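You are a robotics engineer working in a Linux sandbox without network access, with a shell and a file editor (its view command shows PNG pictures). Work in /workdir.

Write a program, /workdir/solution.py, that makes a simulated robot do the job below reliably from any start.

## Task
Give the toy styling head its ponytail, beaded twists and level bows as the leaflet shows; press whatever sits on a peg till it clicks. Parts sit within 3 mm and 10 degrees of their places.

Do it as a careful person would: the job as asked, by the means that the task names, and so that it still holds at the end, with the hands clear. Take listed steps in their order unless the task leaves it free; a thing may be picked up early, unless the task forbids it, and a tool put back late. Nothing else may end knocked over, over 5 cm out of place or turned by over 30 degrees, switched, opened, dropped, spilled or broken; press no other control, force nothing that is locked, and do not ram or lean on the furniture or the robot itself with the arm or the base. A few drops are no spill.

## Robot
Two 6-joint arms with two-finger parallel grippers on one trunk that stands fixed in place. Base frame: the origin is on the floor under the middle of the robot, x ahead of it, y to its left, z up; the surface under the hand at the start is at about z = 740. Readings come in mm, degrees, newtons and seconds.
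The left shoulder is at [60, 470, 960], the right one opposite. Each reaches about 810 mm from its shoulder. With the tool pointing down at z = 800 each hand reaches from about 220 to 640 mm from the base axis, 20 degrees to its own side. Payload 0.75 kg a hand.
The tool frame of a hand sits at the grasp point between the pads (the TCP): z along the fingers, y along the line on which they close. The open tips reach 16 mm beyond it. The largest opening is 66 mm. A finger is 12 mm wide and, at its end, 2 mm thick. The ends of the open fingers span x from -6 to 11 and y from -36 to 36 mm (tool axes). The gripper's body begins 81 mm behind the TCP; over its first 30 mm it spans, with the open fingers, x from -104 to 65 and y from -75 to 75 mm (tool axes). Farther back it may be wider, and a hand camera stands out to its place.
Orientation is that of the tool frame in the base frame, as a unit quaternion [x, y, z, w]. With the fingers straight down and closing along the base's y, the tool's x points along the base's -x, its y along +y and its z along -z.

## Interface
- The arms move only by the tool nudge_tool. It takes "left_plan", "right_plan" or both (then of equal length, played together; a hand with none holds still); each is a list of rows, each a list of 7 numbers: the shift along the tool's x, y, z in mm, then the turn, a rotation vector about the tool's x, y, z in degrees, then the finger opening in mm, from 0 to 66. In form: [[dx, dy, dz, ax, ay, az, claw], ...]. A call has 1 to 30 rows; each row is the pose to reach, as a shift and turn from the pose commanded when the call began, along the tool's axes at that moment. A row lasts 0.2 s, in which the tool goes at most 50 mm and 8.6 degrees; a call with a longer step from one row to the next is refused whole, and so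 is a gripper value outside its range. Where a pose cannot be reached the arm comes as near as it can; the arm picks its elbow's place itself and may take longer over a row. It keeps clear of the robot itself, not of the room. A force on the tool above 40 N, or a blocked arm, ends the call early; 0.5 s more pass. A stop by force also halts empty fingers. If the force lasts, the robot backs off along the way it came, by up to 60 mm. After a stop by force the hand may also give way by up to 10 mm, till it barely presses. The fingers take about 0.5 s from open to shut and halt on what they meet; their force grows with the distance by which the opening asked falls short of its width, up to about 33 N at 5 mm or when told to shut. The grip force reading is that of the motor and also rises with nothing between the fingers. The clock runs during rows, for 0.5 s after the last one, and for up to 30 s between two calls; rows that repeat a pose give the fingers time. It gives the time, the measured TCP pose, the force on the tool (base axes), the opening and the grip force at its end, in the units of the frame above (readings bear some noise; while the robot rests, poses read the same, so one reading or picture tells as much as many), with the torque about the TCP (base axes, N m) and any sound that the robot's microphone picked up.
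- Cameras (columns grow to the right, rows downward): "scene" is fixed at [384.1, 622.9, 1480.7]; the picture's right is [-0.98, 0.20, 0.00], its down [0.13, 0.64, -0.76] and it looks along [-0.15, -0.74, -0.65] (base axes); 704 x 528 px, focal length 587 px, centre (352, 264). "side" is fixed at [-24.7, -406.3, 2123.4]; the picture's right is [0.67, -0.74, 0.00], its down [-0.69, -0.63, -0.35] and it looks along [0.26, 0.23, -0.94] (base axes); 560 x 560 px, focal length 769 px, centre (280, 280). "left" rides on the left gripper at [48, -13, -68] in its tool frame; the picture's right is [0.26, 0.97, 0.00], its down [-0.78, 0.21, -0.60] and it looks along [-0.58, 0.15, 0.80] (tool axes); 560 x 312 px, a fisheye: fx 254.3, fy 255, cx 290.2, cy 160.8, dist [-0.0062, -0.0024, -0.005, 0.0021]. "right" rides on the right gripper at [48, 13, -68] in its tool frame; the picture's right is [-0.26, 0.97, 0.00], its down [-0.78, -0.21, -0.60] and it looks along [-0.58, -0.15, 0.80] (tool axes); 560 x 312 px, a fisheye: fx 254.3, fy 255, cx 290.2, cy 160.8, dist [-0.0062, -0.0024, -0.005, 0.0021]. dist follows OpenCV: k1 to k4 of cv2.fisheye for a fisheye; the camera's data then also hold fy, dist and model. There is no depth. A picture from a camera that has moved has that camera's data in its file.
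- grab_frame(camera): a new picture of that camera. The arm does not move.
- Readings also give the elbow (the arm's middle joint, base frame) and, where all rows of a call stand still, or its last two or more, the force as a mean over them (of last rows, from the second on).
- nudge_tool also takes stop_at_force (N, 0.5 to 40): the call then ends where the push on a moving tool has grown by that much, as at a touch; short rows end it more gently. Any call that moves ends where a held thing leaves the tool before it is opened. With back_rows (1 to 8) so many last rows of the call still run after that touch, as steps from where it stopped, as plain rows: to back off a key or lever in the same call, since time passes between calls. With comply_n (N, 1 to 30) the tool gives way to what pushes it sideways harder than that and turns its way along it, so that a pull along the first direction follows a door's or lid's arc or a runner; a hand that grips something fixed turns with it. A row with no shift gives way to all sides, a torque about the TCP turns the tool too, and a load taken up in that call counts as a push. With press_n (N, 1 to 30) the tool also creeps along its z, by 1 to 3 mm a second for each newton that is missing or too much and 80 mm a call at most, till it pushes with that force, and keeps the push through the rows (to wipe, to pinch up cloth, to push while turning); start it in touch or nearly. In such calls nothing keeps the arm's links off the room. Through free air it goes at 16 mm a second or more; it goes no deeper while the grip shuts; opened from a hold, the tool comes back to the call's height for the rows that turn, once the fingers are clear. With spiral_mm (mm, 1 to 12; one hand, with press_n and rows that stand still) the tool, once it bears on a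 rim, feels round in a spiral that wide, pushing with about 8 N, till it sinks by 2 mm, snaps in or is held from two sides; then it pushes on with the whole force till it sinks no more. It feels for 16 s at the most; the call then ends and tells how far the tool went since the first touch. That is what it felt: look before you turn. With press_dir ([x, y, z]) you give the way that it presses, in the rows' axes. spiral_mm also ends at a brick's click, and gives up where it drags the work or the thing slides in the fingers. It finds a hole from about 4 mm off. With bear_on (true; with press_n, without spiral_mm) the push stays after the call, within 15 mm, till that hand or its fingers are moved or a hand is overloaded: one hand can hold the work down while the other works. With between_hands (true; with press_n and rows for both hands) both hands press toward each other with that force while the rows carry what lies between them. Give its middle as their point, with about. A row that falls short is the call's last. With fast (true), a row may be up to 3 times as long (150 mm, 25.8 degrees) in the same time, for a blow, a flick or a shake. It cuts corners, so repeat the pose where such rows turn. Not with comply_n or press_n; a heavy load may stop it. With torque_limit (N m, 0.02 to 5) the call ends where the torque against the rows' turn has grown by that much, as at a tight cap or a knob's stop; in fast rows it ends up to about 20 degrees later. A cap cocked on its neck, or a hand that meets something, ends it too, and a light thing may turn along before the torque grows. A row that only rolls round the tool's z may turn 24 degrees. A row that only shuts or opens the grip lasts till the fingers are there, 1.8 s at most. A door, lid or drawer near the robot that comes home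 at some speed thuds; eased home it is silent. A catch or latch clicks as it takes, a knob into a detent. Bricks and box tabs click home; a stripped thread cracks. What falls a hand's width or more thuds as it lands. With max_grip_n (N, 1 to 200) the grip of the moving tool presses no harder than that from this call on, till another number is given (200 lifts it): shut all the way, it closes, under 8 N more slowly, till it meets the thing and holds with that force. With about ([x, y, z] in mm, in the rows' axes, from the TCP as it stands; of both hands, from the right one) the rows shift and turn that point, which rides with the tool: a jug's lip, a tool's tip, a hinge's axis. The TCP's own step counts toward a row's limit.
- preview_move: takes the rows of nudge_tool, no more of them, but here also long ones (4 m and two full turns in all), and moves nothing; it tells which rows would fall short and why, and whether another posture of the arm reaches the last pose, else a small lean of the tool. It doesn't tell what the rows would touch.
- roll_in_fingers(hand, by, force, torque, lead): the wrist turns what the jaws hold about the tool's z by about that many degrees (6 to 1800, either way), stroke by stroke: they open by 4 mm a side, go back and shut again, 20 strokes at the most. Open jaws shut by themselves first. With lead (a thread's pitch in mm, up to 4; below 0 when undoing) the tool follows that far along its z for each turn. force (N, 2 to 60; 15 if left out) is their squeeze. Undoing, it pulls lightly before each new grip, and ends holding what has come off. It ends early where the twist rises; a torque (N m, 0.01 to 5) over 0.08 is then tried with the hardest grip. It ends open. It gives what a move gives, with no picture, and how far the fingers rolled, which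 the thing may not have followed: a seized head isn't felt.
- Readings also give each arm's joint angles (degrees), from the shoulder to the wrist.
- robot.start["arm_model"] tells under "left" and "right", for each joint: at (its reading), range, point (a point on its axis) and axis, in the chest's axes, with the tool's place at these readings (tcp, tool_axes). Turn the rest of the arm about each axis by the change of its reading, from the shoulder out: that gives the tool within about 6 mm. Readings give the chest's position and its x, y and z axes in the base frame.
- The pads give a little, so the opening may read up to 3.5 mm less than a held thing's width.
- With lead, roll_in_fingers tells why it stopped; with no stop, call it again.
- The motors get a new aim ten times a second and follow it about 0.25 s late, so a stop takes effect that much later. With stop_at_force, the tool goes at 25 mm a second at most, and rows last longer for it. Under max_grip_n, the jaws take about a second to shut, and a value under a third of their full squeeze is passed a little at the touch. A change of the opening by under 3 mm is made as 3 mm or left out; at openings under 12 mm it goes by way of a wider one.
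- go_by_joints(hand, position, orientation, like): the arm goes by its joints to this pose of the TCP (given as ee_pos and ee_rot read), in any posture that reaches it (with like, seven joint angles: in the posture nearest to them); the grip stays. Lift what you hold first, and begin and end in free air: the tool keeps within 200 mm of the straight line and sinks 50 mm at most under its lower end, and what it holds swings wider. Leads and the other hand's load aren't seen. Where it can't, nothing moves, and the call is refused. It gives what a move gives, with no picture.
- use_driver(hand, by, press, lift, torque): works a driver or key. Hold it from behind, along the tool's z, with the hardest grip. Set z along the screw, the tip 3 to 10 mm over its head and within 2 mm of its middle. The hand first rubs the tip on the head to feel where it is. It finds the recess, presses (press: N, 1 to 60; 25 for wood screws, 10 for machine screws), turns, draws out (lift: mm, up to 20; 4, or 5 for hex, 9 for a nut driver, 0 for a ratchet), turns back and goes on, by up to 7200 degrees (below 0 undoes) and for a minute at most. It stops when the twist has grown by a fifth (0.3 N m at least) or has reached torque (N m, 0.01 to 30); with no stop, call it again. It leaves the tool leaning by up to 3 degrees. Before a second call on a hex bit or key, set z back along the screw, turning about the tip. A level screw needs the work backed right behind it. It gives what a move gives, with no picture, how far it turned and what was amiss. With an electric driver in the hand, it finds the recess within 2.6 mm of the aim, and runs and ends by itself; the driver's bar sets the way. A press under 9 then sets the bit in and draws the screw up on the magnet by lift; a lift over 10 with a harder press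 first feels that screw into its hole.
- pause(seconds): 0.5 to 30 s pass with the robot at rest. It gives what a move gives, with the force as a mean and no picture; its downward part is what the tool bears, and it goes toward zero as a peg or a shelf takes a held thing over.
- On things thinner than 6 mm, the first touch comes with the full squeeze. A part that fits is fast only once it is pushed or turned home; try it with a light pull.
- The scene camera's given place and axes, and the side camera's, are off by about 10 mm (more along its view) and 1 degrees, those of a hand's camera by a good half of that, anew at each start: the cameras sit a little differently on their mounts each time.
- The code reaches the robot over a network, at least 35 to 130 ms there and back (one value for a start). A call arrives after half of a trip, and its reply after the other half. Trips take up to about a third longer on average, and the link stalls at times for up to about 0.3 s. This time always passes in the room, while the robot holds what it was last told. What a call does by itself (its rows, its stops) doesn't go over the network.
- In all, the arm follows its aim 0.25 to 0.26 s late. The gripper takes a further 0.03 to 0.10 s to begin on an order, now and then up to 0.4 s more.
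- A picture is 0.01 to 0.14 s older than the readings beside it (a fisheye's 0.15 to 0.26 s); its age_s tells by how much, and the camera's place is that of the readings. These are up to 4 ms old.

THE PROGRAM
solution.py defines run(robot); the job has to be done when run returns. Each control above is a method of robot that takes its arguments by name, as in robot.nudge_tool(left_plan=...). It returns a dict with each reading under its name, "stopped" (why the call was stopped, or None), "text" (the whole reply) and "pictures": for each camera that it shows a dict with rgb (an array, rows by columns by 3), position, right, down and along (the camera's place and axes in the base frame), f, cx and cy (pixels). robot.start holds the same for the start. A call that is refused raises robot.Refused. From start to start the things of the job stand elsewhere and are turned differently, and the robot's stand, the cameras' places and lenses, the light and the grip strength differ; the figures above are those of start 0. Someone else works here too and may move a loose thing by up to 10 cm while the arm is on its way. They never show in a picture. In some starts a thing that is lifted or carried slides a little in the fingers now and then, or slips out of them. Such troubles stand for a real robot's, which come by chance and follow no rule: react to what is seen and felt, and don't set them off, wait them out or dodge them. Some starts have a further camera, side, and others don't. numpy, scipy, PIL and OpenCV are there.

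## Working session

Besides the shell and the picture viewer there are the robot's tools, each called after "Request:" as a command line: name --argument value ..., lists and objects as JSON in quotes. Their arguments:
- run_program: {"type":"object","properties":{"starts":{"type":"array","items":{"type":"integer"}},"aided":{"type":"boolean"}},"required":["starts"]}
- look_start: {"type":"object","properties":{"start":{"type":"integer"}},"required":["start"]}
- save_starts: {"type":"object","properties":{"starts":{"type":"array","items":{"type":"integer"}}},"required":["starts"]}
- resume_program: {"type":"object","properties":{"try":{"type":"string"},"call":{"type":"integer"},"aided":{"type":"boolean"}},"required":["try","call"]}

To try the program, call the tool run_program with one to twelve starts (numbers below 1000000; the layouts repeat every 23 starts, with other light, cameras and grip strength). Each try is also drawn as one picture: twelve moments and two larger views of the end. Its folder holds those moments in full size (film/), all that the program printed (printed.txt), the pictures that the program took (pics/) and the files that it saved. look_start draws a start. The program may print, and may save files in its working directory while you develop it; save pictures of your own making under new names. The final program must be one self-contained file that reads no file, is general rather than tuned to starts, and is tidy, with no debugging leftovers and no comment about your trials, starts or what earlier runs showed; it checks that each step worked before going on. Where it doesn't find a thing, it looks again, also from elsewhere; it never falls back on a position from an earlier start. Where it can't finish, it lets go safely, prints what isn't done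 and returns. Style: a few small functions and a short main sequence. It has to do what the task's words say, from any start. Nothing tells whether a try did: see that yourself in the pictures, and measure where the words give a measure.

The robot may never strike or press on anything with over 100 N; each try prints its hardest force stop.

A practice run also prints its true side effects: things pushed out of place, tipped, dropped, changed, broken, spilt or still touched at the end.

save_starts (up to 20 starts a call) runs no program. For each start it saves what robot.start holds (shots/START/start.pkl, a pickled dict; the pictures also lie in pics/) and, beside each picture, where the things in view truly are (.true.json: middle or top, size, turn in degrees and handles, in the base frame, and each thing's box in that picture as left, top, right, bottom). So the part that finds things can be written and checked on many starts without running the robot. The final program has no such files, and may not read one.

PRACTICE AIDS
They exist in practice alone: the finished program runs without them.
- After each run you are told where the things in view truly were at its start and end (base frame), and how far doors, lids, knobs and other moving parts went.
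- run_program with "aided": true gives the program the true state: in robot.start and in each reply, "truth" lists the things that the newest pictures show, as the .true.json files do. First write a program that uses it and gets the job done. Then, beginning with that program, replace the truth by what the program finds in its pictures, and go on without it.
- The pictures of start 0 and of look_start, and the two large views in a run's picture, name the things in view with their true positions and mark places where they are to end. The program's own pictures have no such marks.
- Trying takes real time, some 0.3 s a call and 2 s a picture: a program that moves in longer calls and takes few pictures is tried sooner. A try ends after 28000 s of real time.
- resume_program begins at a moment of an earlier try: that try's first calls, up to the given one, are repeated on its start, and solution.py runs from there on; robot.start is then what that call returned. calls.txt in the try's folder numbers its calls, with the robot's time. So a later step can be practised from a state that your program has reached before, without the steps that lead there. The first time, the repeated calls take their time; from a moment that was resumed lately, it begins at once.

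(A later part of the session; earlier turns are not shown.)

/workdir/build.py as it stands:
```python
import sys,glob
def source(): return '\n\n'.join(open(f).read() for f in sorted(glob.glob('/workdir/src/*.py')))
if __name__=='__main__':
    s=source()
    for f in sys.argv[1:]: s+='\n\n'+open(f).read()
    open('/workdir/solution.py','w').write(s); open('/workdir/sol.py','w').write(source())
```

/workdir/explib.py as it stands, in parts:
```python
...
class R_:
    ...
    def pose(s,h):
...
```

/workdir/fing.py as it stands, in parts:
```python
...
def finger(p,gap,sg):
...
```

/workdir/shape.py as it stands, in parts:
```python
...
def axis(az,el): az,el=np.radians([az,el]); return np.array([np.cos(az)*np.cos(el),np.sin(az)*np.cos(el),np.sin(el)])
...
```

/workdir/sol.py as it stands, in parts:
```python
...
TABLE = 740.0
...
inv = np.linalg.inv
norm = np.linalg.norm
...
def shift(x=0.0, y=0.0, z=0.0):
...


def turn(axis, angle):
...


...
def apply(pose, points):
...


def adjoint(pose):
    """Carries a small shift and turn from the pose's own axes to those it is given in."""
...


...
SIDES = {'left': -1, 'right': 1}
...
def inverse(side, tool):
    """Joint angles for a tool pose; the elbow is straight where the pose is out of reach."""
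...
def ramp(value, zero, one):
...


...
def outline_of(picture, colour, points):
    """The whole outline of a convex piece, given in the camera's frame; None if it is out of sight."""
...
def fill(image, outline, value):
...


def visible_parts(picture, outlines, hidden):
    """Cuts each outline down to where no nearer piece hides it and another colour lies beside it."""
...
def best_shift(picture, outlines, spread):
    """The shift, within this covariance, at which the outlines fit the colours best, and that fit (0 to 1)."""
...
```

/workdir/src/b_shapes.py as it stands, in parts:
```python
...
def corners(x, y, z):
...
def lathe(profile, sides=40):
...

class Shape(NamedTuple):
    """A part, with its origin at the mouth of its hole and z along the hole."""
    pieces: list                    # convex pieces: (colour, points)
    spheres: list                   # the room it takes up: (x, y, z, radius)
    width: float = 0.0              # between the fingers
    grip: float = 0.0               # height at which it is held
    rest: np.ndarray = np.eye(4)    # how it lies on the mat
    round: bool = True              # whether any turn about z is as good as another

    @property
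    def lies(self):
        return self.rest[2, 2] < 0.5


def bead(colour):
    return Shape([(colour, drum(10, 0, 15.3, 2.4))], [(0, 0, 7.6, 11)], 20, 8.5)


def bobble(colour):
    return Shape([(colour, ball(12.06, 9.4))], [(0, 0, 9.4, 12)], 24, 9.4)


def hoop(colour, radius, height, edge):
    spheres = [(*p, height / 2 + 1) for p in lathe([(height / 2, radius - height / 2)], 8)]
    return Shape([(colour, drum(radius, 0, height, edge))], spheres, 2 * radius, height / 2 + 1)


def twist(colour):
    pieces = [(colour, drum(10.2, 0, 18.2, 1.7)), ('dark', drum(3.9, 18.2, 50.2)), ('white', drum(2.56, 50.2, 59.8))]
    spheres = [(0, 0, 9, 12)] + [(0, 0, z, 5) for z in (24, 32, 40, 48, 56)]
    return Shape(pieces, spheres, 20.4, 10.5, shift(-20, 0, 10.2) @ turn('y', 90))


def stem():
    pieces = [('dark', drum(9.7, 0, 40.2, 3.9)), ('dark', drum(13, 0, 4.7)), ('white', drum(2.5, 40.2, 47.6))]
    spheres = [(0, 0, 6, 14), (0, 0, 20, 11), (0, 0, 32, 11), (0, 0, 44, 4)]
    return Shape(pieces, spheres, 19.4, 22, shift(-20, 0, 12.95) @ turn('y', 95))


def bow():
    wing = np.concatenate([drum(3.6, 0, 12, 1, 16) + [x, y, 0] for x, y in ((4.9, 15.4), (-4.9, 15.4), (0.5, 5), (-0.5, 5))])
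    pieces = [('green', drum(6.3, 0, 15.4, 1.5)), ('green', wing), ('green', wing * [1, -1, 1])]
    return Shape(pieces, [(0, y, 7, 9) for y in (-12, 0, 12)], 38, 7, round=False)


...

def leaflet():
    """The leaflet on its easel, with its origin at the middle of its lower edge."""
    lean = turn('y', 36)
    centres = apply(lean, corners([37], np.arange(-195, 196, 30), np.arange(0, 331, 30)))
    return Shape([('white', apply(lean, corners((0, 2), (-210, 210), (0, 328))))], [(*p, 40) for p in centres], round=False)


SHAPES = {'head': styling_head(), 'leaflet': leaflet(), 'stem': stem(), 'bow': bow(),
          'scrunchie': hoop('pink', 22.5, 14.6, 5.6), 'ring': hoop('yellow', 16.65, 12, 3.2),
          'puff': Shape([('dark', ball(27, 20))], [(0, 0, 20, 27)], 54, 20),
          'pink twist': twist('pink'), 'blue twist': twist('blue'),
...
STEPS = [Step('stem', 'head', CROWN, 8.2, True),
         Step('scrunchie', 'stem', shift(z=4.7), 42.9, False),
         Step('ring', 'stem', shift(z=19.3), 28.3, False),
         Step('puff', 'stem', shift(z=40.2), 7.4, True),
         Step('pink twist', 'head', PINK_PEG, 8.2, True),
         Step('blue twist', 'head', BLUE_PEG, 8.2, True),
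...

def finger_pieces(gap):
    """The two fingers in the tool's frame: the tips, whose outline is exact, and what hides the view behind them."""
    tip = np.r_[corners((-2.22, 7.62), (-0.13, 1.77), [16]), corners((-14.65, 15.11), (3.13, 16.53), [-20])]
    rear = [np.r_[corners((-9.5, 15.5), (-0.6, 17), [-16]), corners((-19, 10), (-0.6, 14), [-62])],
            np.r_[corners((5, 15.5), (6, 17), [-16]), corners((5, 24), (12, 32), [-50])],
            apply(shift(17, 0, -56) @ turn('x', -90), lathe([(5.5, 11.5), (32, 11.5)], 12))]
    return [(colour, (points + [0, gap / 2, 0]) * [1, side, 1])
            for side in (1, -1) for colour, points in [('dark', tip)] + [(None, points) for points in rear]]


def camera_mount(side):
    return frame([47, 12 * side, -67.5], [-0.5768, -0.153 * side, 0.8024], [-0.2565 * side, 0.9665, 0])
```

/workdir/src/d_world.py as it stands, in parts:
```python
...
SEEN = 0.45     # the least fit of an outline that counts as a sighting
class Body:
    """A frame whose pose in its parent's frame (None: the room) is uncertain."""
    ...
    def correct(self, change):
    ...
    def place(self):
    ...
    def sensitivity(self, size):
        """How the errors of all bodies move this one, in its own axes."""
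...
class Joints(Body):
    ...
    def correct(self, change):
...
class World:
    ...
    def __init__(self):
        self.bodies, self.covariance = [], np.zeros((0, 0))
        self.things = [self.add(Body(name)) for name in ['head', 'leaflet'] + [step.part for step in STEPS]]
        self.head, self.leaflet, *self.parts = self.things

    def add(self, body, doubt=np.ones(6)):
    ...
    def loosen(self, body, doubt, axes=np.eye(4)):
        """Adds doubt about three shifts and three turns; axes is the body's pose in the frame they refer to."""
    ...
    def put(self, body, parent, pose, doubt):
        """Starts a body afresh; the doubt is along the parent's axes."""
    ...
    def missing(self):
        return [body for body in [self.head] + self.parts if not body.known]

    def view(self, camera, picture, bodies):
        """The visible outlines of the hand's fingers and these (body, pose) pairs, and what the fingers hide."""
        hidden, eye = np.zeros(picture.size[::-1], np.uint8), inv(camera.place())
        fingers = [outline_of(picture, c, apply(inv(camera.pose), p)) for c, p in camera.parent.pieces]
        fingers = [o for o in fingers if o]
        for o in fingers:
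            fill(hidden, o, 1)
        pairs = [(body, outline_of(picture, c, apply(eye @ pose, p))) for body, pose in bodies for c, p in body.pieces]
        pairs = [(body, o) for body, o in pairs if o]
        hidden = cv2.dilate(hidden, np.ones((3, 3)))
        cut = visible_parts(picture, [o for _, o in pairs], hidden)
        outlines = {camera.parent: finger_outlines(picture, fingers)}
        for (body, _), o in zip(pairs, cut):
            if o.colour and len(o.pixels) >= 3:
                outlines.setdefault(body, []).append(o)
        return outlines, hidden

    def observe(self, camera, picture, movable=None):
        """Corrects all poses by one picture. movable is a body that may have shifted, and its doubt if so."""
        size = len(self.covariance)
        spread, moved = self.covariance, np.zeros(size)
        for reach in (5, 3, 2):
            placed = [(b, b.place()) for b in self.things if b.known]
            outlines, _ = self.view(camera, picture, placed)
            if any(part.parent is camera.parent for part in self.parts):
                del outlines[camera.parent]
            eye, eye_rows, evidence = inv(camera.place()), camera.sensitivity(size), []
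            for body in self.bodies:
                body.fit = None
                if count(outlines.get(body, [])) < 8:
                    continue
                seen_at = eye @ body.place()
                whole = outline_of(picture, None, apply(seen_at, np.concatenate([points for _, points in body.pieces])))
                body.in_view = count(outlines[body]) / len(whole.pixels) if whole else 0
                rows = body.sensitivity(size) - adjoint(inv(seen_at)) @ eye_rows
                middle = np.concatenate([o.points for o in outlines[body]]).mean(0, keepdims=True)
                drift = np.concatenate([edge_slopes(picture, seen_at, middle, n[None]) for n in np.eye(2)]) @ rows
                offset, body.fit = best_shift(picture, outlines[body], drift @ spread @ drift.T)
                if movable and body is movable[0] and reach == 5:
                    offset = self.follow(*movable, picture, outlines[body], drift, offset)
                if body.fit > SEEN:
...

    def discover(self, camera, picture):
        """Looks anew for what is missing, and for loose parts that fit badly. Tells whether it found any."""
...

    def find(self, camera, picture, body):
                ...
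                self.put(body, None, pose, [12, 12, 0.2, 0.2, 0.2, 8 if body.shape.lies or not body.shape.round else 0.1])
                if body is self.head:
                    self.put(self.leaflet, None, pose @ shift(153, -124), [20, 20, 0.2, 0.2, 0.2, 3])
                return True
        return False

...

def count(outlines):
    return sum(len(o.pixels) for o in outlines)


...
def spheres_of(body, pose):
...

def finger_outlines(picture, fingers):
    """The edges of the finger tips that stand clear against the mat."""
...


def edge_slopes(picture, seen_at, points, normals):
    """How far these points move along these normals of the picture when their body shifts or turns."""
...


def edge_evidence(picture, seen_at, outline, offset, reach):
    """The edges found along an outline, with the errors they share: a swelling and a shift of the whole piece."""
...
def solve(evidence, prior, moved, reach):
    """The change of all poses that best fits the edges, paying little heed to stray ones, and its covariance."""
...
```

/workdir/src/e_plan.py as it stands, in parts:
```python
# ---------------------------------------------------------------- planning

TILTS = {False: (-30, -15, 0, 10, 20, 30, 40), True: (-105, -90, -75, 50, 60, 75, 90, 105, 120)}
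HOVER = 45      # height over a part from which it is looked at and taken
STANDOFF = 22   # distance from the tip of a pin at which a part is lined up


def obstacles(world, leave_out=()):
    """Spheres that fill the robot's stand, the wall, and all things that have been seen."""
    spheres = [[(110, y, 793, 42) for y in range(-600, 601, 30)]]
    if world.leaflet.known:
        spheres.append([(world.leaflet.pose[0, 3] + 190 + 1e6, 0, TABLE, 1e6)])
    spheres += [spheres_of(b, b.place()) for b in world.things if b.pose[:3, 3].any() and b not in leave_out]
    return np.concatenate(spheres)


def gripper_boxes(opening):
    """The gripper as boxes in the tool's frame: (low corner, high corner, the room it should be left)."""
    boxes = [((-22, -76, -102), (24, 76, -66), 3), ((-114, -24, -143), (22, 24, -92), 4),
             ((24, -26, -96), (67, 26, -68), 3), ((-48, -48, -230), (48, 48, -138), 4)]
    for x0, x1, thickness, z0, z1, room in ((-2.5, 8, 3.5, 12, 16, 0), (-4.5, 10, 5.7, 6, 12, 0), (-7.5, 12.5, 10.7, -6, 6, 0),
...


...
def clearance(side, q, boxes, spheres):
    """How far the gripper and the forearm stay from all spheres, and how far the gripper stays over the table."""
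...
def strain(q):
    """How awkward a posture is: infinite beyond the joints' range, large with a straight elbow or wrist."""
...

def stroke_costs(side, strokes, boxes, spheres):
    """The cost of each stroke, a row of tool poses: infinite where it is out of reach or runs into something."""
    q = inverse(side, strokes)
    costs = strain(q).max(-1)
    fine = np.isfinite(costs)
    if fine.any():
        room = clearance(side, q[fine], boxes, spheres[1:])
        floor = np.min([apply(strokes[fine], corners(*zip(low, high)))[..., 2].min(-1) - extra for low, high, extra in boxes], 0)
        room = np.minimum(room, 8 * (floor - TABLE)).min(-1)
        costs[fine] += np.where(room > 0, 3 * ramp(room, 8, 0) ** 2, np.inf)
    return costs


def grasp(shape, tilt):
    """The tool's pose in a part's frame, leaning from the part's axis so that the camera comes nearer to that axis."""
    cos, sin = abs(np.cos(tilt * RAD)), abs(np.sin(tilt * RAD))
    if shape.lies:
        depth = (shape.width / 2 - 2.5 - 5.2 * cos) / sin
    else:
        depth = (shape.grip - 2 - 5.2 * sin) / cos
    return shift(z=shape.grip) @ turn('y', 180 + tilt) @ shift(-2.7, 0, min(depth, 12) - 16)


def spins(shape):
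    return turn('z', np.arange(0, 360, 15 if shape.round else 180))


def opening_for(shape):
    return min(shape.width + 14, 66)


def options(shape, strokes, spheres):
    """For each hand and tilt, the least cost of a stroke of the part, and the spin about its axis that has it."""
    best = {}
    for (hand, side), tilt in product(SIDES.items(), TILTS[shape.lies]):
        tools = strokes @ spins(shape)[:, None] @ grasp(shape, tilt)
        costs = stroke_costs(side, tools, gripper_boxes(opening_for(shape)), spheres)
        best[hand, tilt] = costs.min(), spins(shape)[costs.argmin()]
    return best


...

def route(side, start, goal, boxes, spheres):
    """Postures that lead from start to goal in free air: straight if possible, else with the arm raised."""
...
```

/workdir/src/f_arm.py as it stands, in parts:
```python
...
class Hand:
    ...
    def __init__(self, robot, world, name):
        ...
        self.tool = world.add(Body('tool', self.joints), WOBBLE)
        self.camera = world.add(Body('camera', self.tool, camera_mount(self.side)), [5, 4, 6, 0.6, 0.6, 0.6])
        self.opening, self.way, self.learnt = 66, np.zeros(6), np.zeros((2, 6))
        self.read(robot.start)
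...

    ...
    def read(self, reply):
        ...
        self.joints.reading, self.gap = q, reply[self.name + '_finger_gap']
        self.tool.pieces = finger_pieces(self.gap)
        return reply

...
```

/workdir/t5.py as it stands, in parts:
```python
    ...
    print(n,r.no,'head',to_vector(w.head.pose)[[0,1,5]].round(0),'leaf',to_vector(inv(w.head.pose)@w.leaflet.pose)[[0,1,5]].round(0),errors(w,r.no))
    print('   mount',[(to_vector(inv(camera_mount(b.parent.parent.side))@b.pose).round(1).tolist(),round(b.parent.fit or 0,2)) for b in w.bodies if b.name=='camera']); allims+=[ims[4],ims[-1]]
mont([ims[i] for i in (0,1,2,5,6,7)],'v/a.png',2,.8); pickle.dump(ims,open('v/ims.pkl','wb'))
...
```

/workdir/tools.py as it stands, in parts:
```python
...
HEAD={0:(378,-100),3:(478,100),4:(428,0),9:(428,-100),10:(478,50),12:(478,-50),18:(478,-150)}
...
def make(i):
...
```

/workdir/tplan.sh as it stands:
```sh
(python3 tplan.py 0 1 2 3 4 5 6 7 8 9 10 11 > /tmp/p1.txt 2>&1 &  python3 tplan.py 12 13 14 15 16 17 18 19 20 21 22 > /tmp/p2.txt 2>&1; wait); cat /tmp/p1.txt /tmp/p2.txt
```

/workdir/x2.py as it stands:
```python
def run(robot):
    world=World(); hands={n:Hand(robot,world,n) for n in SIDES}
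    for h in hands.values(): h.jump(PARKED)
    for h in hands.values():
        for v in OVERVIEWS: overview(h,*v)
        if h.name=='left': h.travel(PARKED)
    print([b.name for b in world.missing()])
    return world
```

View /workdir/v/b.png

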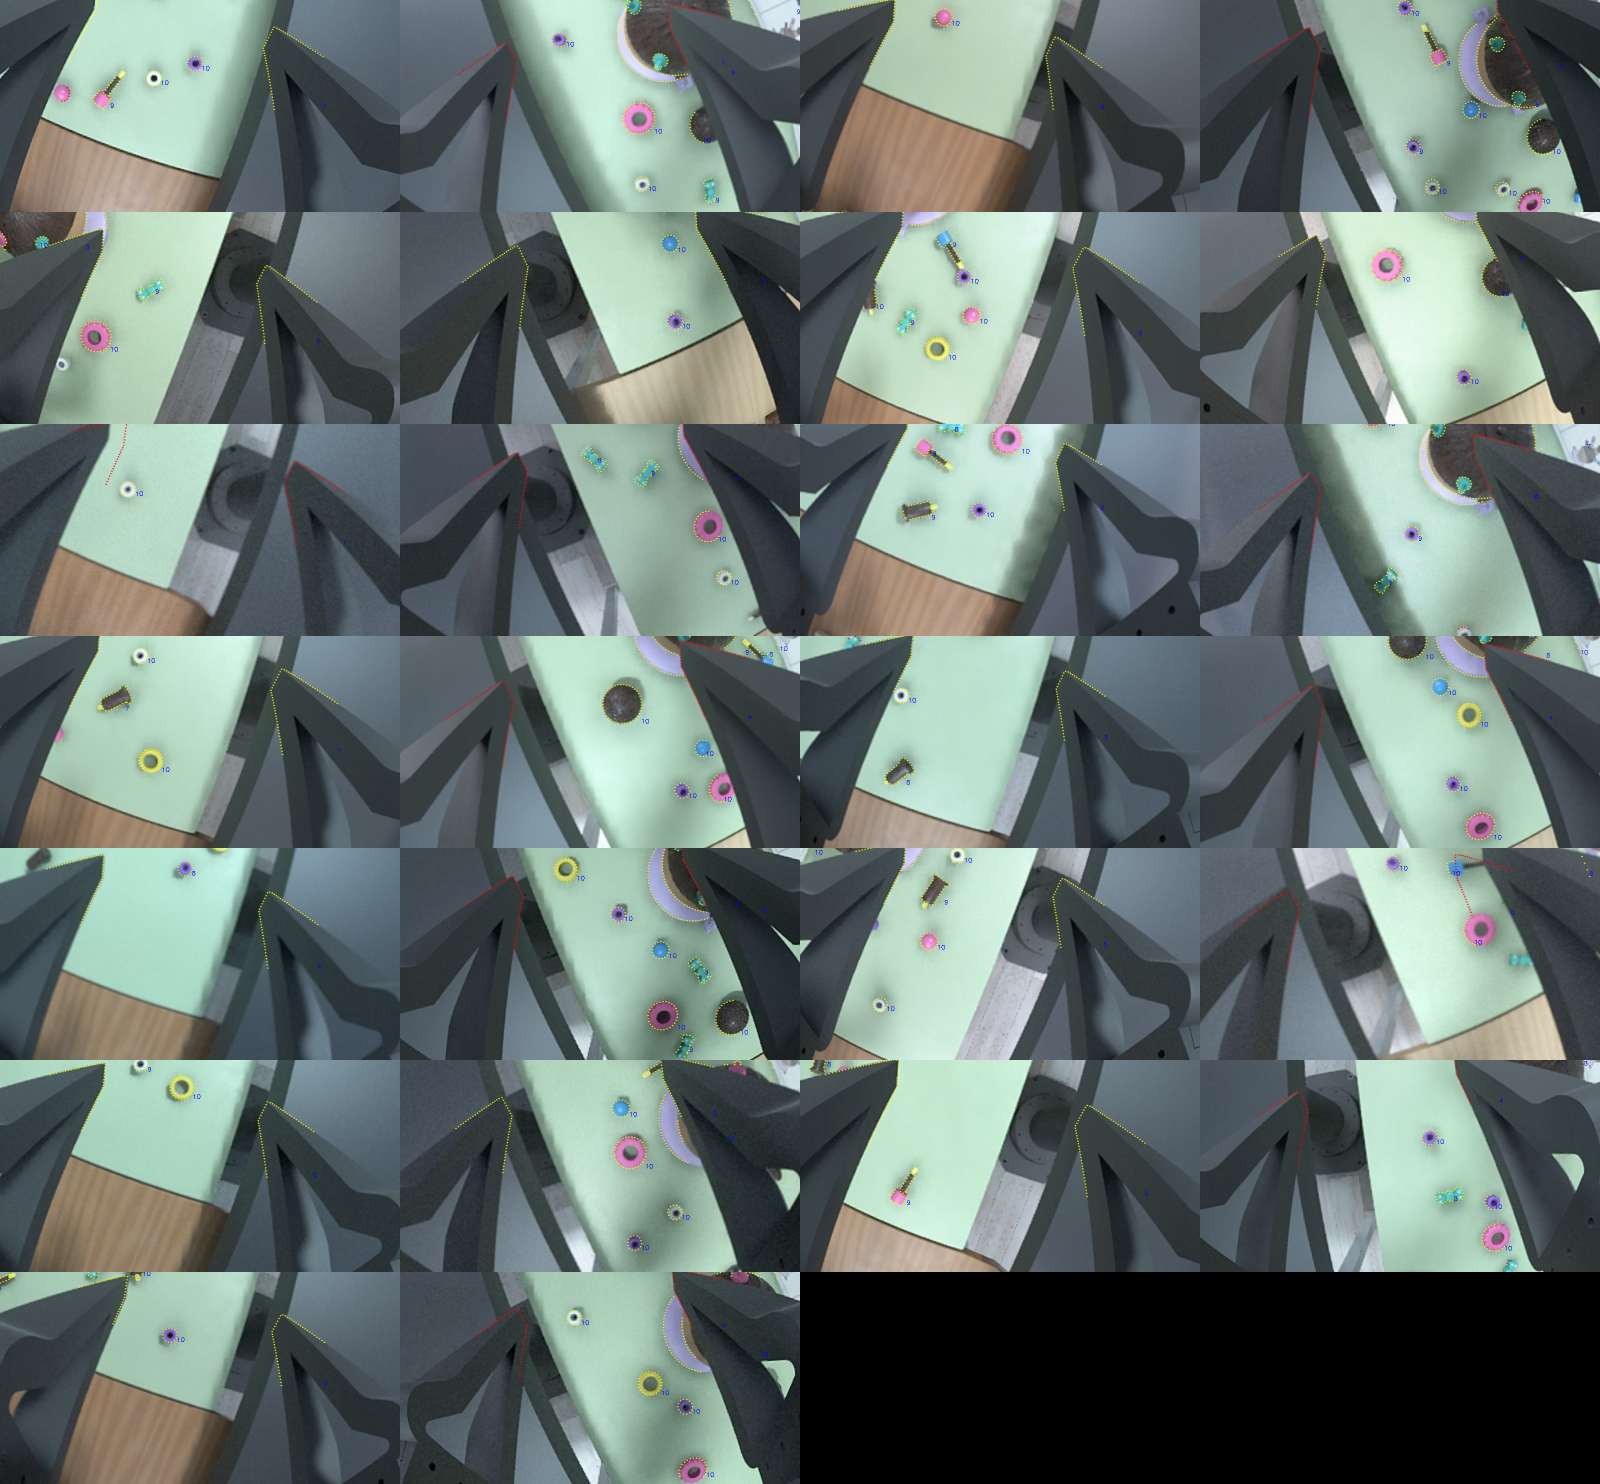

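```bash
cd /workdir && python3 - <<'E'
s=open('src/d_world.py').read()
old=s[s.index("    def view(self"):s.index("    def discover(")]
new='''    def view(self, camera, picture, bodies):
        """The visible outlines of these (body, pose) pairs and of the hand's fingers, and what the fingers hide."""
        hidden, rear = np.zeros((2, *picture.size[::-1]), np.uint8)
        eye = inv(camera.place())
        tips = outlines_at(picture, eye, [(finger, finger.place()) for finger in camera.fingers])
        for _, o in tips:
            fill(hidden, o, 1)
            if not o.colour:
                fill(rear, o, 1)
        hidden, outlines = cv2.dilate(hidden, np.ones((3, 3))), {}
        for pairs, mask in (([(finger, o) for finger, o in tips if o.colour], cv2.dilate(rear, np.ones((7, 7)))),
                            (outlines_at(picture, eye, bodies), hidden)):
            for (body, _), o in zip(pairs, visible_parts(picture, [o for _, o in pairs], mask)):
                if o.colour and len(o.pixels) >= 3:
                    outlines.setdefault(body, []).append(o)
        return outlines, hidden

    def observe(self, camera, picture, movable=None):
        """Corrects all poses by one picture. movable is a body that may have shifted, and its doubt if so."""
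        size = len(self.covariance)
        spread, moved = self.covariance, np.zeros(size)
        for reach in (5, 3, 2):
            outlines, _ = self.view(camera, picture, [(b, b.place()) for b in self.things if b.known])
            eye, eye_rows, evidence = inv(camera.place()), camera.sensitivity(size), []
            for body in self.bodies:
                body.fit = None
                if count(outlines.get(body, [])) < 8 or (body in camera.fingers and self.held(camera.parent)):
                    continue
                seen_at = eye @ body.place()
                whole = outline_of(picture, None, apply(seen_at, np.concatenate([points for _, points in body.pieces])))
                body.in_view = count(outlines[body]) / len(whole.pixels) if whole else 0
                rows = body.sensitivity(size) - adjoint(inv(seen_at)) @ eye_rows
                middle = np.concatenate([o.points for o in outlines[body]]).mean(0, keepdims=True)
                drift = np.concatenate([edge_slopes(picture, seen_at, middle, n[None]) for n in np.eye(2)]) @ rows
                offset, body.fit = best_shift(picture, outlines[body], drift @ spread @ drift.T)
                if movable and body is movable[0] and reach == 5:
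                    offset = self.follow(*movable, picture, outlines[body], drift, offset)
                if body.fit > (0.8 if body in camera.fingers else SEEN):
                    evidence += [(rows, *e) for o in outlines[body] for e in edge_evidence(picture, seen_at, o, offset, reach)]
            change, spread = solve(evidence, inv(self.covariance), moved, reach)
            moved += change
            for body in self.bodies:
                body.correct(change[body.slot])
        self.covariance = (spread + spread.T) / 2

    def follow(self, body, doubt, picture, outlines, drift, offset):
        """Looks farther afield for a body, and lets it go there if it fits clearly better."""
        before = self.covariance.copy()
        self.loosen(body, doubt, body.pose)
        farther, fit = best_shift(picture, outlines, drift @ self.covariance @ drift.T)
        if fit > body.fit + 0.08:
            body.fit = fit
            return farther
        self.covariance = before
        return offset

'''
s=s.replace(old,new)
old=s[s.index("def finger_outlines"):s.index("def edge_slopes")]
s=s.replace(old,"")
s=s.replace('''def count(outlines):''','''def outlines_at(picture, eye, bodies):
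    pairs = [(body, outline_of(picture, c, apply(eye @ pose, p))) for body, pose in bodies for c, p in body.pieces]
    return [(body, o) for body, o in pairs if o]


def count(outlines):''')
s=s.replace('''    def view(self''','''    def held(self, holder):
        return [part for part in self.parts if part.known and part.parent is holder]

    def view(self''')
open('src/d_world.py','w').write(s)
s=open('src/b_shapes.py').read()
old=s[s.index("def finger_pieces"):s.index("def camera_mount")]
new='''def finger_pieces(gap, side):
    """A finger in the tool's frame: the tip, whose outline is exact, and what hides the view behind it."""
    tip = np.r_[corners((-2.22, 7.62), (-0.13, 1.77), [16]), corners((-14.65, 15.11), (3.13, 16.53), [-20])]
    rear = [np.r_[corners((-9.5, 15.5), (-0.6, 17), [-16]), corners((-19, 10), (-0.6, 14), [-62])],
            np.r_[corners((5, 15.5), (6, 17), [-16]), corners((5, 24), (12, 32), [-50])],
            apply(shift(17, 0, -56) @ turn('x', -90), lathe([(5.5, 11.5), (32, 11.5)], 12))]
    return [(colour, (points + [0, gap / 2, 0]) * [1, side, 1])
            for colour, points in [('dark', tip)] + [(None, points) for points in rear]]


'''
s=s.replace(old,new); open('src/b_shapes.py','w').write(s)
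s=open('src/f_arm.py').read()
s=s.replace("[5, 4, 6, 0.6, 0.6, 0.6])\n","[5, 5, 6, 0.6, 0.6, 0.6])\n        self.camera.fingers = [world.add(Body('finger', self.tool), np.full(6, 0.1)) for _ in range(2)]\n")
s=s.replace("        self.tool.pieces = finger_pieces(self.gap)\n","        for finger, side in zip(self.camera.fingers, (1, -1)):\n            finger.pieces = finger_pieces(self.gap, side)\n")
open('src/f_arm.py','w').write(s)
s=open('t5.py').read()
s=s.replace("round(b.parent.fit or 0,2)","np.sqrt(np.diag(w.covariance)[b.slot][:3]).round(1).tolist()")
open('t5.py','w').write(s)
E
python3 t5.py 9:0 9:2 9:3 9:4 9:5 9:6 9:7 9:8 9:9 9:10 9:11 9:12 8:1 | grep -v '^\[' | cut -c1-150
```

```text
9:0 0 head [382. -98.   1.] leaf [ 120. -127.   -7.] stst:6,4/0 scsc:5,1 riri:4,5 pupu:6,1 pitw:2,5/-0 bltw:7,3/-0 whbe:2,3 whbe:4,-0 pube:3,2 pube:4,
   mount [([1.4, 2.3, 5.7, -0.3, 0.6, 0.1], [0.3, 0.2, 0.3]), ([1.7, -2.2, -4.5, 0.2, -0.2, -0.2], [0.3, 0.2, 0.3])]
9:2 2 head [ 429. -151.   -0.] leaf [ 164. -124.    1.] stst:-2,-1/-0 scsc:-3,-1 riri:0,-0 pupu:-1,-1 pitw:-1,-0/-1 bltw:-3,-3/-1 whbe:-2,-1 whbe:-2,1
   mount [([5.2, -0.1, -5.5, 0.0, 0.9, -0.1], [0.4, 0.2, 0.3]), ([-4.4, 1.3, 9.9, -0.3, -0.1, -0.2], [0.3, 0.2, 0.3])]
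9:3 3 head [481.  98.  -0.] leaf [ 164. -125.    0.] stem:? scsc:2,-1 riri:3,-1 pupu:2,-3 pitw:6,7/18 bltw:1,-3/-0 whbe:3,-1 whbe:5,-4 pube:2,-1 pube:
   mount [([2.9, -7.4, -4.3, -0.1, -0.2, 0.4], [0.3, 0.2, 0.3]), ([-7.1, -0.1, 5.3, -0.2, 0.4, 0.2], [0.3, 0.2, 0.3])]
9:4 4 head [431.  -5.  -0.] leaf [ 163. -126.    0.] stst:4,-4/0 scsc:2,-3 riri:4,-3 pupu:2,-4 pitw:4,-5/-1 bltw:3,-5/-2 whbe:5,-5 whbe:2,-6 pube:3,-4
   mount [([-0.9, -0.8, 7.0, -0.4, -0.1, -0.3], [0.3, 0.2, 0.3]), ([-2.0, 5.5, -6.2, 0.0, -0.0, -0.6], [0.4, 0.2, 0.4])]
9:5 5 head [ 482. -105.   -1.] leaf [ 165. -124.    0.] stst:7,-4/0 scsc:1,-3 riri:6,-2 pupu:1,-6 pitw:5,-4/-1 bltw:-0,-5/-1 whbe:0,-4 whbe:6,-0 pube:
   mount [([-4.2, -0.5, 9.6, 0.2, -0.2, -0.4], [0.3, 0.2, 0.3]), ([-3.8, 2.0, -2.2, -0.6, -0.2, 0.2], [0.3, 0.2, 0.3])]
9:6 6 head [ 383. -100.    1.] leaf [ 114. -115.   -6.] stst:4,2/-0 scsc:4,1 riri:5,2 pupu:5,2 pitw:5,1/0 bltw:7,0/-0 whbe:6,1 whbe:6,-1 pube:3,1 pube
   mount [([1.7, 7.1, -8.2, -0.3, 0.1, 0.3], [0.3, 0.2, 0.3]), ([0.7, -5.2, -3.8, 0.1, -0.7, -0.0], [0.4, 0.2, 0.4])]
9:7 7 head [430. -51.   0.] leaf [ 164. -125.    1.] stst:1,-1/1 scsc:1,-1 riri:1,-0 pupu:1,-1 pitw:2,-2/0 bltw:2,-1/-0 whbe:2,-1 whbe:3,-1 pube:2,0 p
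   mount [([0.6, -0.1, 7.6, -0.2, -0.4, 0.1], [0.3, 0.2, 0.3]), ([-0.1, -4.1, 4.2, 0.3, -0.0, -0.7], [0.3, 0.2, 0.3])]
9:8 8 head [434. -50.   0.] leaf [ 165. -122.   -0.] stst:4,2/1 scsc:6,-1 riri:6,0 pupu:5,1 pitw:6,3/1 bltw:6,1/1 whbe:5,2 whbe:8,2 pube:6,0 pube:5,3 
   mount [([0.6, 1.5, -10.6, 0.2, 0.2, 0.2], [0.4, 0.2, 0.3]), ([-2.9, -5.6, 1.4, 0.0, -0.2, 0.4], [0.3, 0.2, 0.3])]
9:9 9 head [ 430. -103.   -0.] leaf [ 163. -122.    0.] stst:1,-3/-0 scsc:-2,-3 riri:-1,-0 pupu:-0,-3 pitw:-0,-4/-0 bltw:-2,-4/-1 whbe:1,-4 whbe:1,-4 
   mount [([0.7, -3.4, -3.0, 0.0, 0.6, 0.5], [0.4, 0.2, 0.3]), ([-2.3, 2.1, 0.1, -0.4, -0.3, -0.2], [0.3, 0.2, 0.3])]
replay ends at 25 nudge_toolTraceback (most recent call last):
  File "/workdir/t5.py", line 7, in <module>
    r=Replay(n); ims=[]; w=run(r); pickle.dump([(b.name,b.pose,b.known) for b in w.things],open(f'v/w{r.no%23}.pkl','wb'))
                           ~~~^^^
  File "<string>", line 5, in run
  File "sol.py", line 1004, in overview
    hand.travel(q)
    ~~~~~~~~~~~^^^
  File "sol.py", line 971, in travel
    return self.move(list(stops[1:] - offsets))
           ~~~~~~~~~^^^^^^^^^^^^^^^^^^^^^^^^^^^
  File "sol.py", line 939, in move
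    reply = self.send(aims, pace)
  File "sol.py", line 925, in send
    reply = self.read(self.robot.nudge_tool(**{self.name + '_plan': plan}, **options))
                      ~~~~~~~~~~~~~~~~~~~~~^^^^^^^^^^^^^^^^^^^^^^^^^^^^^^^^^^^^^^^^^^
  File "/workdir/tools.py", line 50, in call
    if s.n>=len(s.log) or s.n>s.last or s.log[s.n][0]!=name: print('replay ends at',s.n,name); raise End
                                                                                               ^^^^^^^^^
tools.End
```

```bash
cd /workdir && python3 - <<'E'
s=open('src/b_shapes.py').read()
s=s.replace('''class Shape(NamedTuple):''','''class Hold(NamedTuple):
    """A place where the fingers can close on a part."""
    height: float
    width: float
    spin: float = 0.0
    firm: bool = True               # whether the part can be pressed home so


class Shape(NamedTuple):''')
s=s.replace('''    width: float = 0.0              # between the fingers
    grip: float = 0.0               # height at which it is held
''','''    holds: list = []
''')
s=s.replace("[(0, 0, 7.6, 11)], 20, 8.5)","[(0, 0, 7.6, 11)], [Hold(8.5, 20)])")
s=s.replace("[(0, 0, 9.4, 12)], 24, 9.4)","[(0, 0, 9.4, 12)], [Hold(9.4, 24)])")
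s=s.replace("spheres, 2 * radius, height / 2 + 1)","spheres, [Hold(height / 2 + 1, 2 * radius)])")
s=s.replace("    return Shape(pieces, spheres, 20.4, 10.5, shift","    holds = [Hold(10.5, 20.4), Hold(32, 7.8, firm=False), Hold(44, 7.8, firm=False)]\n    return Shape(pieces, spheres, holds, shift")
s=s.replace("spheres, 19.4, 22, shift","spheres, [Hold(18, 19.4), Hold(29, 19.4)], shift")
s=s.replace("38, 7, round=False)","[Hold(7, 38), Hold(7, 17, 90, False)], round=False)")
s=s.replace("[(0, 0, 20, 27)], 54, 20)","[(0, 0, 20, 27)], [Hold(20, 54)])")
old=s[s.index("def leaflet()"):s.index("SHAPES = ")]
s=s.replace(old,"")
s=s.replace("'leaflet': leaflet(), ","")
open('src/b_shapes.py','w').write(s)
s=open('src/d_world.py').read()
s=s.replace("['head', 'leaflet'] +","['head'] +").replace("self.head, self.leaflet, *self.parts","self.head, *self.parts")
s=s.replace('''                if body is self.head:
                    self.put(self.leaflet, None, pose @ shift(153, -124), [20, 20, 0.2, 0.2, 0.2, 3])
''','')
s=s.replace("for body in [self.head] + self.parts if","for body in self.things if")
open('src/d_world.py','w').write(s)
s=open('src/e_plan.py').read()
boxes=s[s.index("def gripper_boxes"):s.index("def stroke_costs")]
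route=s[s.index("def route("):]
new='''# ---------------------------------------------------------------- planning

TILTS = {False: (-40, -28, -14, 0, 10, 20, 28, 36, 44),
         True: (-135, -120, -105, -90, -75, -55, 50, 60, 75, 90, 105, 120, 135)}
HOVER = 45      # distance from which a part is looked at and taken
STANDOFF = 25   # distance from the tip of a pin at which a part is lined up


def obstacles(world, leave_out=()):
    """Spheres that fill the robot's stand, all things that have been seen, and the easel and wall behind the head."""
    spheres = [[(110, y, 793, 42) for y in range(-600, 601, 30)]]
    if world.head.known:
        easel = world.head.pose @ shift(164, -124) @ turn('y', 36)
        sheet = apply(easel, corners([37], np.arange(-195, 196, 30), np.arange(0, 331, 30)))
        spheres += [[(*p, 40) for p in sheet], [(easel[0, 3] + 190 + 1e6, 0, TABLE, 1e6)]]
    spheres += [spheres_of(b, b.place()) for b in world.things if b.known and b not in leave_out]
    return np.concatenate(spheres)


'''+boxes+'''def stroke_costs(side, strokes, boxes, spheres):
    """The cost of each stroke, a row of tool poses: infinite where it is out of reach or runs into something."""
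    q = inverse(side, strokes)
    costs = strain(q).max(-1)
    fine = np.isfinite(costs)
    if fine.any():
        room, height = clearance(side, q[fine], boxes, spheres)
        room = np.minimum(room, 8 * height).min(-1)
        costs[fine] += np.where(room > 0, 3 * ramp(room, 8, 0) ** 2, np.inf)
    return costs


def grasp(hold, tilt, depth=5.0, skew=0.0):
    """The tool's pose in a part's frame, with the finger tips so deep beyond the hold.

    The tilt leans the tool from the part's axis, so that the camera comes nearer to that axis.
    A skew is undone by the part itself as the fingers close on it.
    """
    return (turn('z', hold.spin) @ shift(z=hold.height) @ turn('x', skew) @ turn('y', 180 + tilt)
            @ shift(-2.7, 0, depth - 16))


def spins(shape):
    return turn('z', np.arange(0, 360, 15 if shape.round else 180))


def opening_for(hold):
    return min(hold.width + 12, 66)


def backed_off(tools):
    return tools[..., None, :, :] @ shift(z=-np.array([0, HOVER / 2, HOVER]))


def seat_strokes(seats, travel, held):
    """The tool's way with a part held so: down along the pin onto each of the seats, then back without it."""
    down = seats[:, None] @ shift(z=np.array([travel + STANDOFF, travel / 2])) @ inv(held)
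    return np.concatenate([down, backed_off(seats @ inv(held))], 1)


class Take(NamedTuple):
    cost: float
    hand: str
    hold: Hold
    tool: np.ndarray    # the tool's pose in the part's frame as the fingers close


def takes(shape, pose, spheres, skews=(0,)):
    """For each hand, hold and tilt, the best way to take a part that rests at this pose."""
    best = {}
    for hold, tilt in product(shape.holds, TILTS[shape.lies]):
        skew = np.array(skews)[:, None] * (1.5 if shape.lies else 1)
        tools = pose @ spins(shape) @ grasp(hold, tilt, 0, skew)
        reach = opening_for(hold) / 2 + 3.5
        lowest = apply(tools, corners((-2.5, 8), (-reach, reach), [16]))[..., 2].min(-1)
        depth = np.minimum((lowest - TABLE - 2) / np.maximum(-tools[..., 2, 2], 0.01), 11)
        usable = (depth > 2) & (tools[..., 2, 2] < -0.6)
        tools, extra = (tools @ shift(z=depth))[usable], ((skew / 15) ** 2 + 2 * ramp(depth, 5, 2))[usable]
        for hand, side in SIDES.items() if usable.any() else []:
            costs = stroke_costs(side, backed_off(tools), gripper_boxes(opening_for(hold)), spheres) + extra
            best[hand, hold, tilt] = Take(costs.min(), hand, hold, inv(pose) @ tools[costs.argmin()])
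    return best


def seat_costs(world, part, carrier, step):
    """For each hand, firm hold and tilt, how well a part can be brought to its seat."""
    shape, costs = part.shape, {}
    seats, spheres = carrier.place() @ step.seat @ spins(shape), obstacles(world, [part] + stack(world, carrier))
    for (hand, side), hold, tilt in product(SIDES.items(), shape.holds, TILTS[shape.lies]):
        if hold.firm:
            strokes = seat_strokes(seats, step.travel, inv(grasp(hold, tilt)))
            lean = ((tilt - 50) / 90) ** 2 if shape.lies else ((tilt - 28) / 35) ** 2
            costs[hand, hold, tilt] = stroke_costs(side, strokes, gripper_boxes(opening_for(hold)), spheres).min() + lean
    return costs


def stack(world, carrier):
    """The parts on the same pin as a part that goes onto this carrier."""
    return [part for part in world.parts if carrier is not world.head and carrier in (part, part.parent)]


def best_take(options, onward):
    """The take that costs least together with what comes after it."""
    return min((take._replace(cost=take.cost + onward.get(key, np.inf)) for key, take in options.items()),
               key=lambda take: take.cost)


def free_spots(world, part):
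    """Poses on the mat, well clear of all else, where a part can be put down to be taken anew."""
    spheres, shape, head = obstacles(world, [part]), part.shape, world.head.pose[:2, 3]
    spheres = spheres[spheres[:, 2] < TABLE + 220]
    spots = [head + (x, y) for x in range(-200, 41, 30) for y in range(-260, 261, 30)
             if (norm(spheres[:, :2] - head - (x, y), axis=1) - spheres[:, 3]).min() > (45 if shape.lies else 32)]
    spots.sort(key=lambda spot: norm(spot - (310, 0.3 * part.pose[1, 3])))
    yaws = range(0, 360, 45) if shape.lies else [0] if shape.round else range(0, 180, 45)
    return [shift(x, y, TABLE) @ turn('z', yaw) @ shape.rest for x, y in spots[:36:3] for yaw in yaws]


def plan_carry(world, part, carrier, step):
    """How to take a part, and the spot on the mat where it has to be put down on its way, if any."""
    shape, spheres = part.shape, obstacles(world, [part])
    sources, seats = takes(shape, part.pose, spheres, (0, -8, 8, -16, 16)), seat_costs(world, part, carrier, step)
    best = best_take(sources, seats), None
    for spot in free_spots(world, part) if best[0].cost > 5 else []:
        if best[0].cost < min(take.cost for take in sources.values()) + min(seats.values()) + 4.5:
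            break
        between = takes(shape, spot, spheres)
        onward = best_take(between, seats).cost + 3
        take = best_take(sources, {key: down.cost + onward for key, down in between.items()})
        if take.cost < best[0].cost:
            best = take, spot
    return best


'''+route
open('src/e_plan.py','w').write(new)
E
cat > tplan.py <<'E'
from tools import *
for i in map(int,sys.argv[1:]):
    w=make(i); out=[]; t0=time.time()
    for step in STEPS:
        carrier=next(b for b in w.things if b.name==step.onto); s=step.part[:2]+step.part.split()[-1][:2]+':'; tot=0
        for k in range(3):
            plans=[(plan_carry(w,p,carrier,step),p) for p in w.parts if p.name==step.part and p.parent is None]
            (c,spot),part=min(plans,key=lambda x:x[0][0].cost); tot=max(tot,c.cost)
            tilt=round(np.degrees(np.arccos(-c.tool[2,2]))*np.sign(c.tool[2,0])); skew=round(np.degrees(np.arcsin(c.tool[2,1])))
            if c.cost==np.inf:
                a=min(v.cost for v in takes(part.shape,part.pose,obstacles(w,[part]),(0,-8,8,-16,16)).values()); b=min(seat_costs(w,part,carrier,step).values())
                s+=f'INF(pick {a:.1f} seat {b:.1f} at {(part.pose[:2,3]-w.head.pose[:2,3]).round()} ax {part.pose[:2,2 if part.shape.lies else 1].round(1)})'; break
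            s+=f'{c.hand[0]}{tilt}'+(f's{skew}' if skew else '')+('' if c.hold.firm else 'R')+f'/{c.cost:.1f}'
            if spot is None: break
            part.pose=spot; s+='>>'
        part.parent,part.pose=carrier,step.seat
        if tot>4 or '>' in s: out.append(s)
    print(i,HEAD[i],' '.join(out),f'{time.time()-t0:.0f}s',flush=True)
E
time bash tplan.sh
```

```text
0 (378, -100) bobo:l0/6.0>>r10/2.4 3s
1 (428, -150) pitw:l54s-24/4.5 bobo:r-40/12.8>>r36/2.1 4s
2 (428, -150) riri:r36/5.1 whbe:r10/3.7>>l20/0.7 bobo:l28/9.3>>r36/2.2 4s
3 (478, 100) stst:INF(pick inf seat 0.3 at [ 59. -82.] ax [-1.   0.2]) pitw:INF(pick inf seat 1.3 at [111. -60.] ax [-0.9  0.5]) bobo:l0/4.3 11s
4 (428, 0) bltw:l-90R/5.3>>r50/1.6 4s
5 (478, -100) stst:INF(pick inf seat 0.3 at [123. 166.] ax [-0.6 -0.8]) pitw:INF(pick inf seat 1.4 at [76. 85.] ax [ 1.  -0.3]) 9s
6 (378, -100) whbe:r20/3.5>>l20/0.5 bobo:r10R/6.9>>r0/2.5 4s
7 (428, -50) bltw:r105R/6.1>>r51s-12/1.8 3s
8 (428, -50) whbe:l28/5.0>>r20/0.3 3s
9 (428, -100) whbe:r20/3.6>>l20/0.4 2s
10 (478, 50) bobo:r0R/4.8>>l28/1.8 5s
11 (428, -150) pitw:l-56s12R/6.1>>l60/1.5 bobo:r0/5.9 2s
12 (478, -50) stst:l-135/4.9>>l90/1.3 whbe:r0/3.5>>l20/0.5 blbo:INF(pick inf seat 0.1 at [118.  -9.] ax [-0.7 -0.7]) bobo:r0/4.6>>l20/1.5 4s
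13 (478, -100) riri:l0/4.6>>r20/1.6 2s
14 (428, -150) bobo:r-28/11.3>>r36/2.0 3s
15 (378, -100) blbo:INF(pick inf seat 0.1 at [75. 30.] ax [ 1.  -0.3]) bobo:l20R/6.4>>r0/1.0 bobo:r-28/8.6 8s
16 (428, 50) pitw:l-56s12/4.5 pube:INF(pick inf seat 0.1 at [ 96. -32.] ax [0.9 0.4]) 4s
17 (428, -50) blbo:l28/3.5>>r20/0.3 bobo:r0R/4.7>>l20/1.6 bobo:INF(pick inf seat 0.2 at [184. 132.] ax [-1.  0.]) 8s
18 (478, -150) whbe:r-14/4.2>>l20/1.0 whbe:INF(pick inf seat 0.1 at [ 79. -24.] ax [0.5 0.8]) 3s
19 (428, -150) whbe:r20/4.1>>l20/0.8 bobo:l-40/10.7>>r36/2.2 5s
20 (428, -50) pitw:r75/4.0 bltw:r54s-24/5.0 2s
21 (428, 50) bobo:l28/4.3 2s
22 (428, -150) pitw:INF(pick inf seat 0.8 at [57. 59.] ax [ 1.  -0.3]) bobo:r28R/8.2>>r36/2.0 10s
real	0m54.900s
user	1m41.137s
sys	0m2.431s
```

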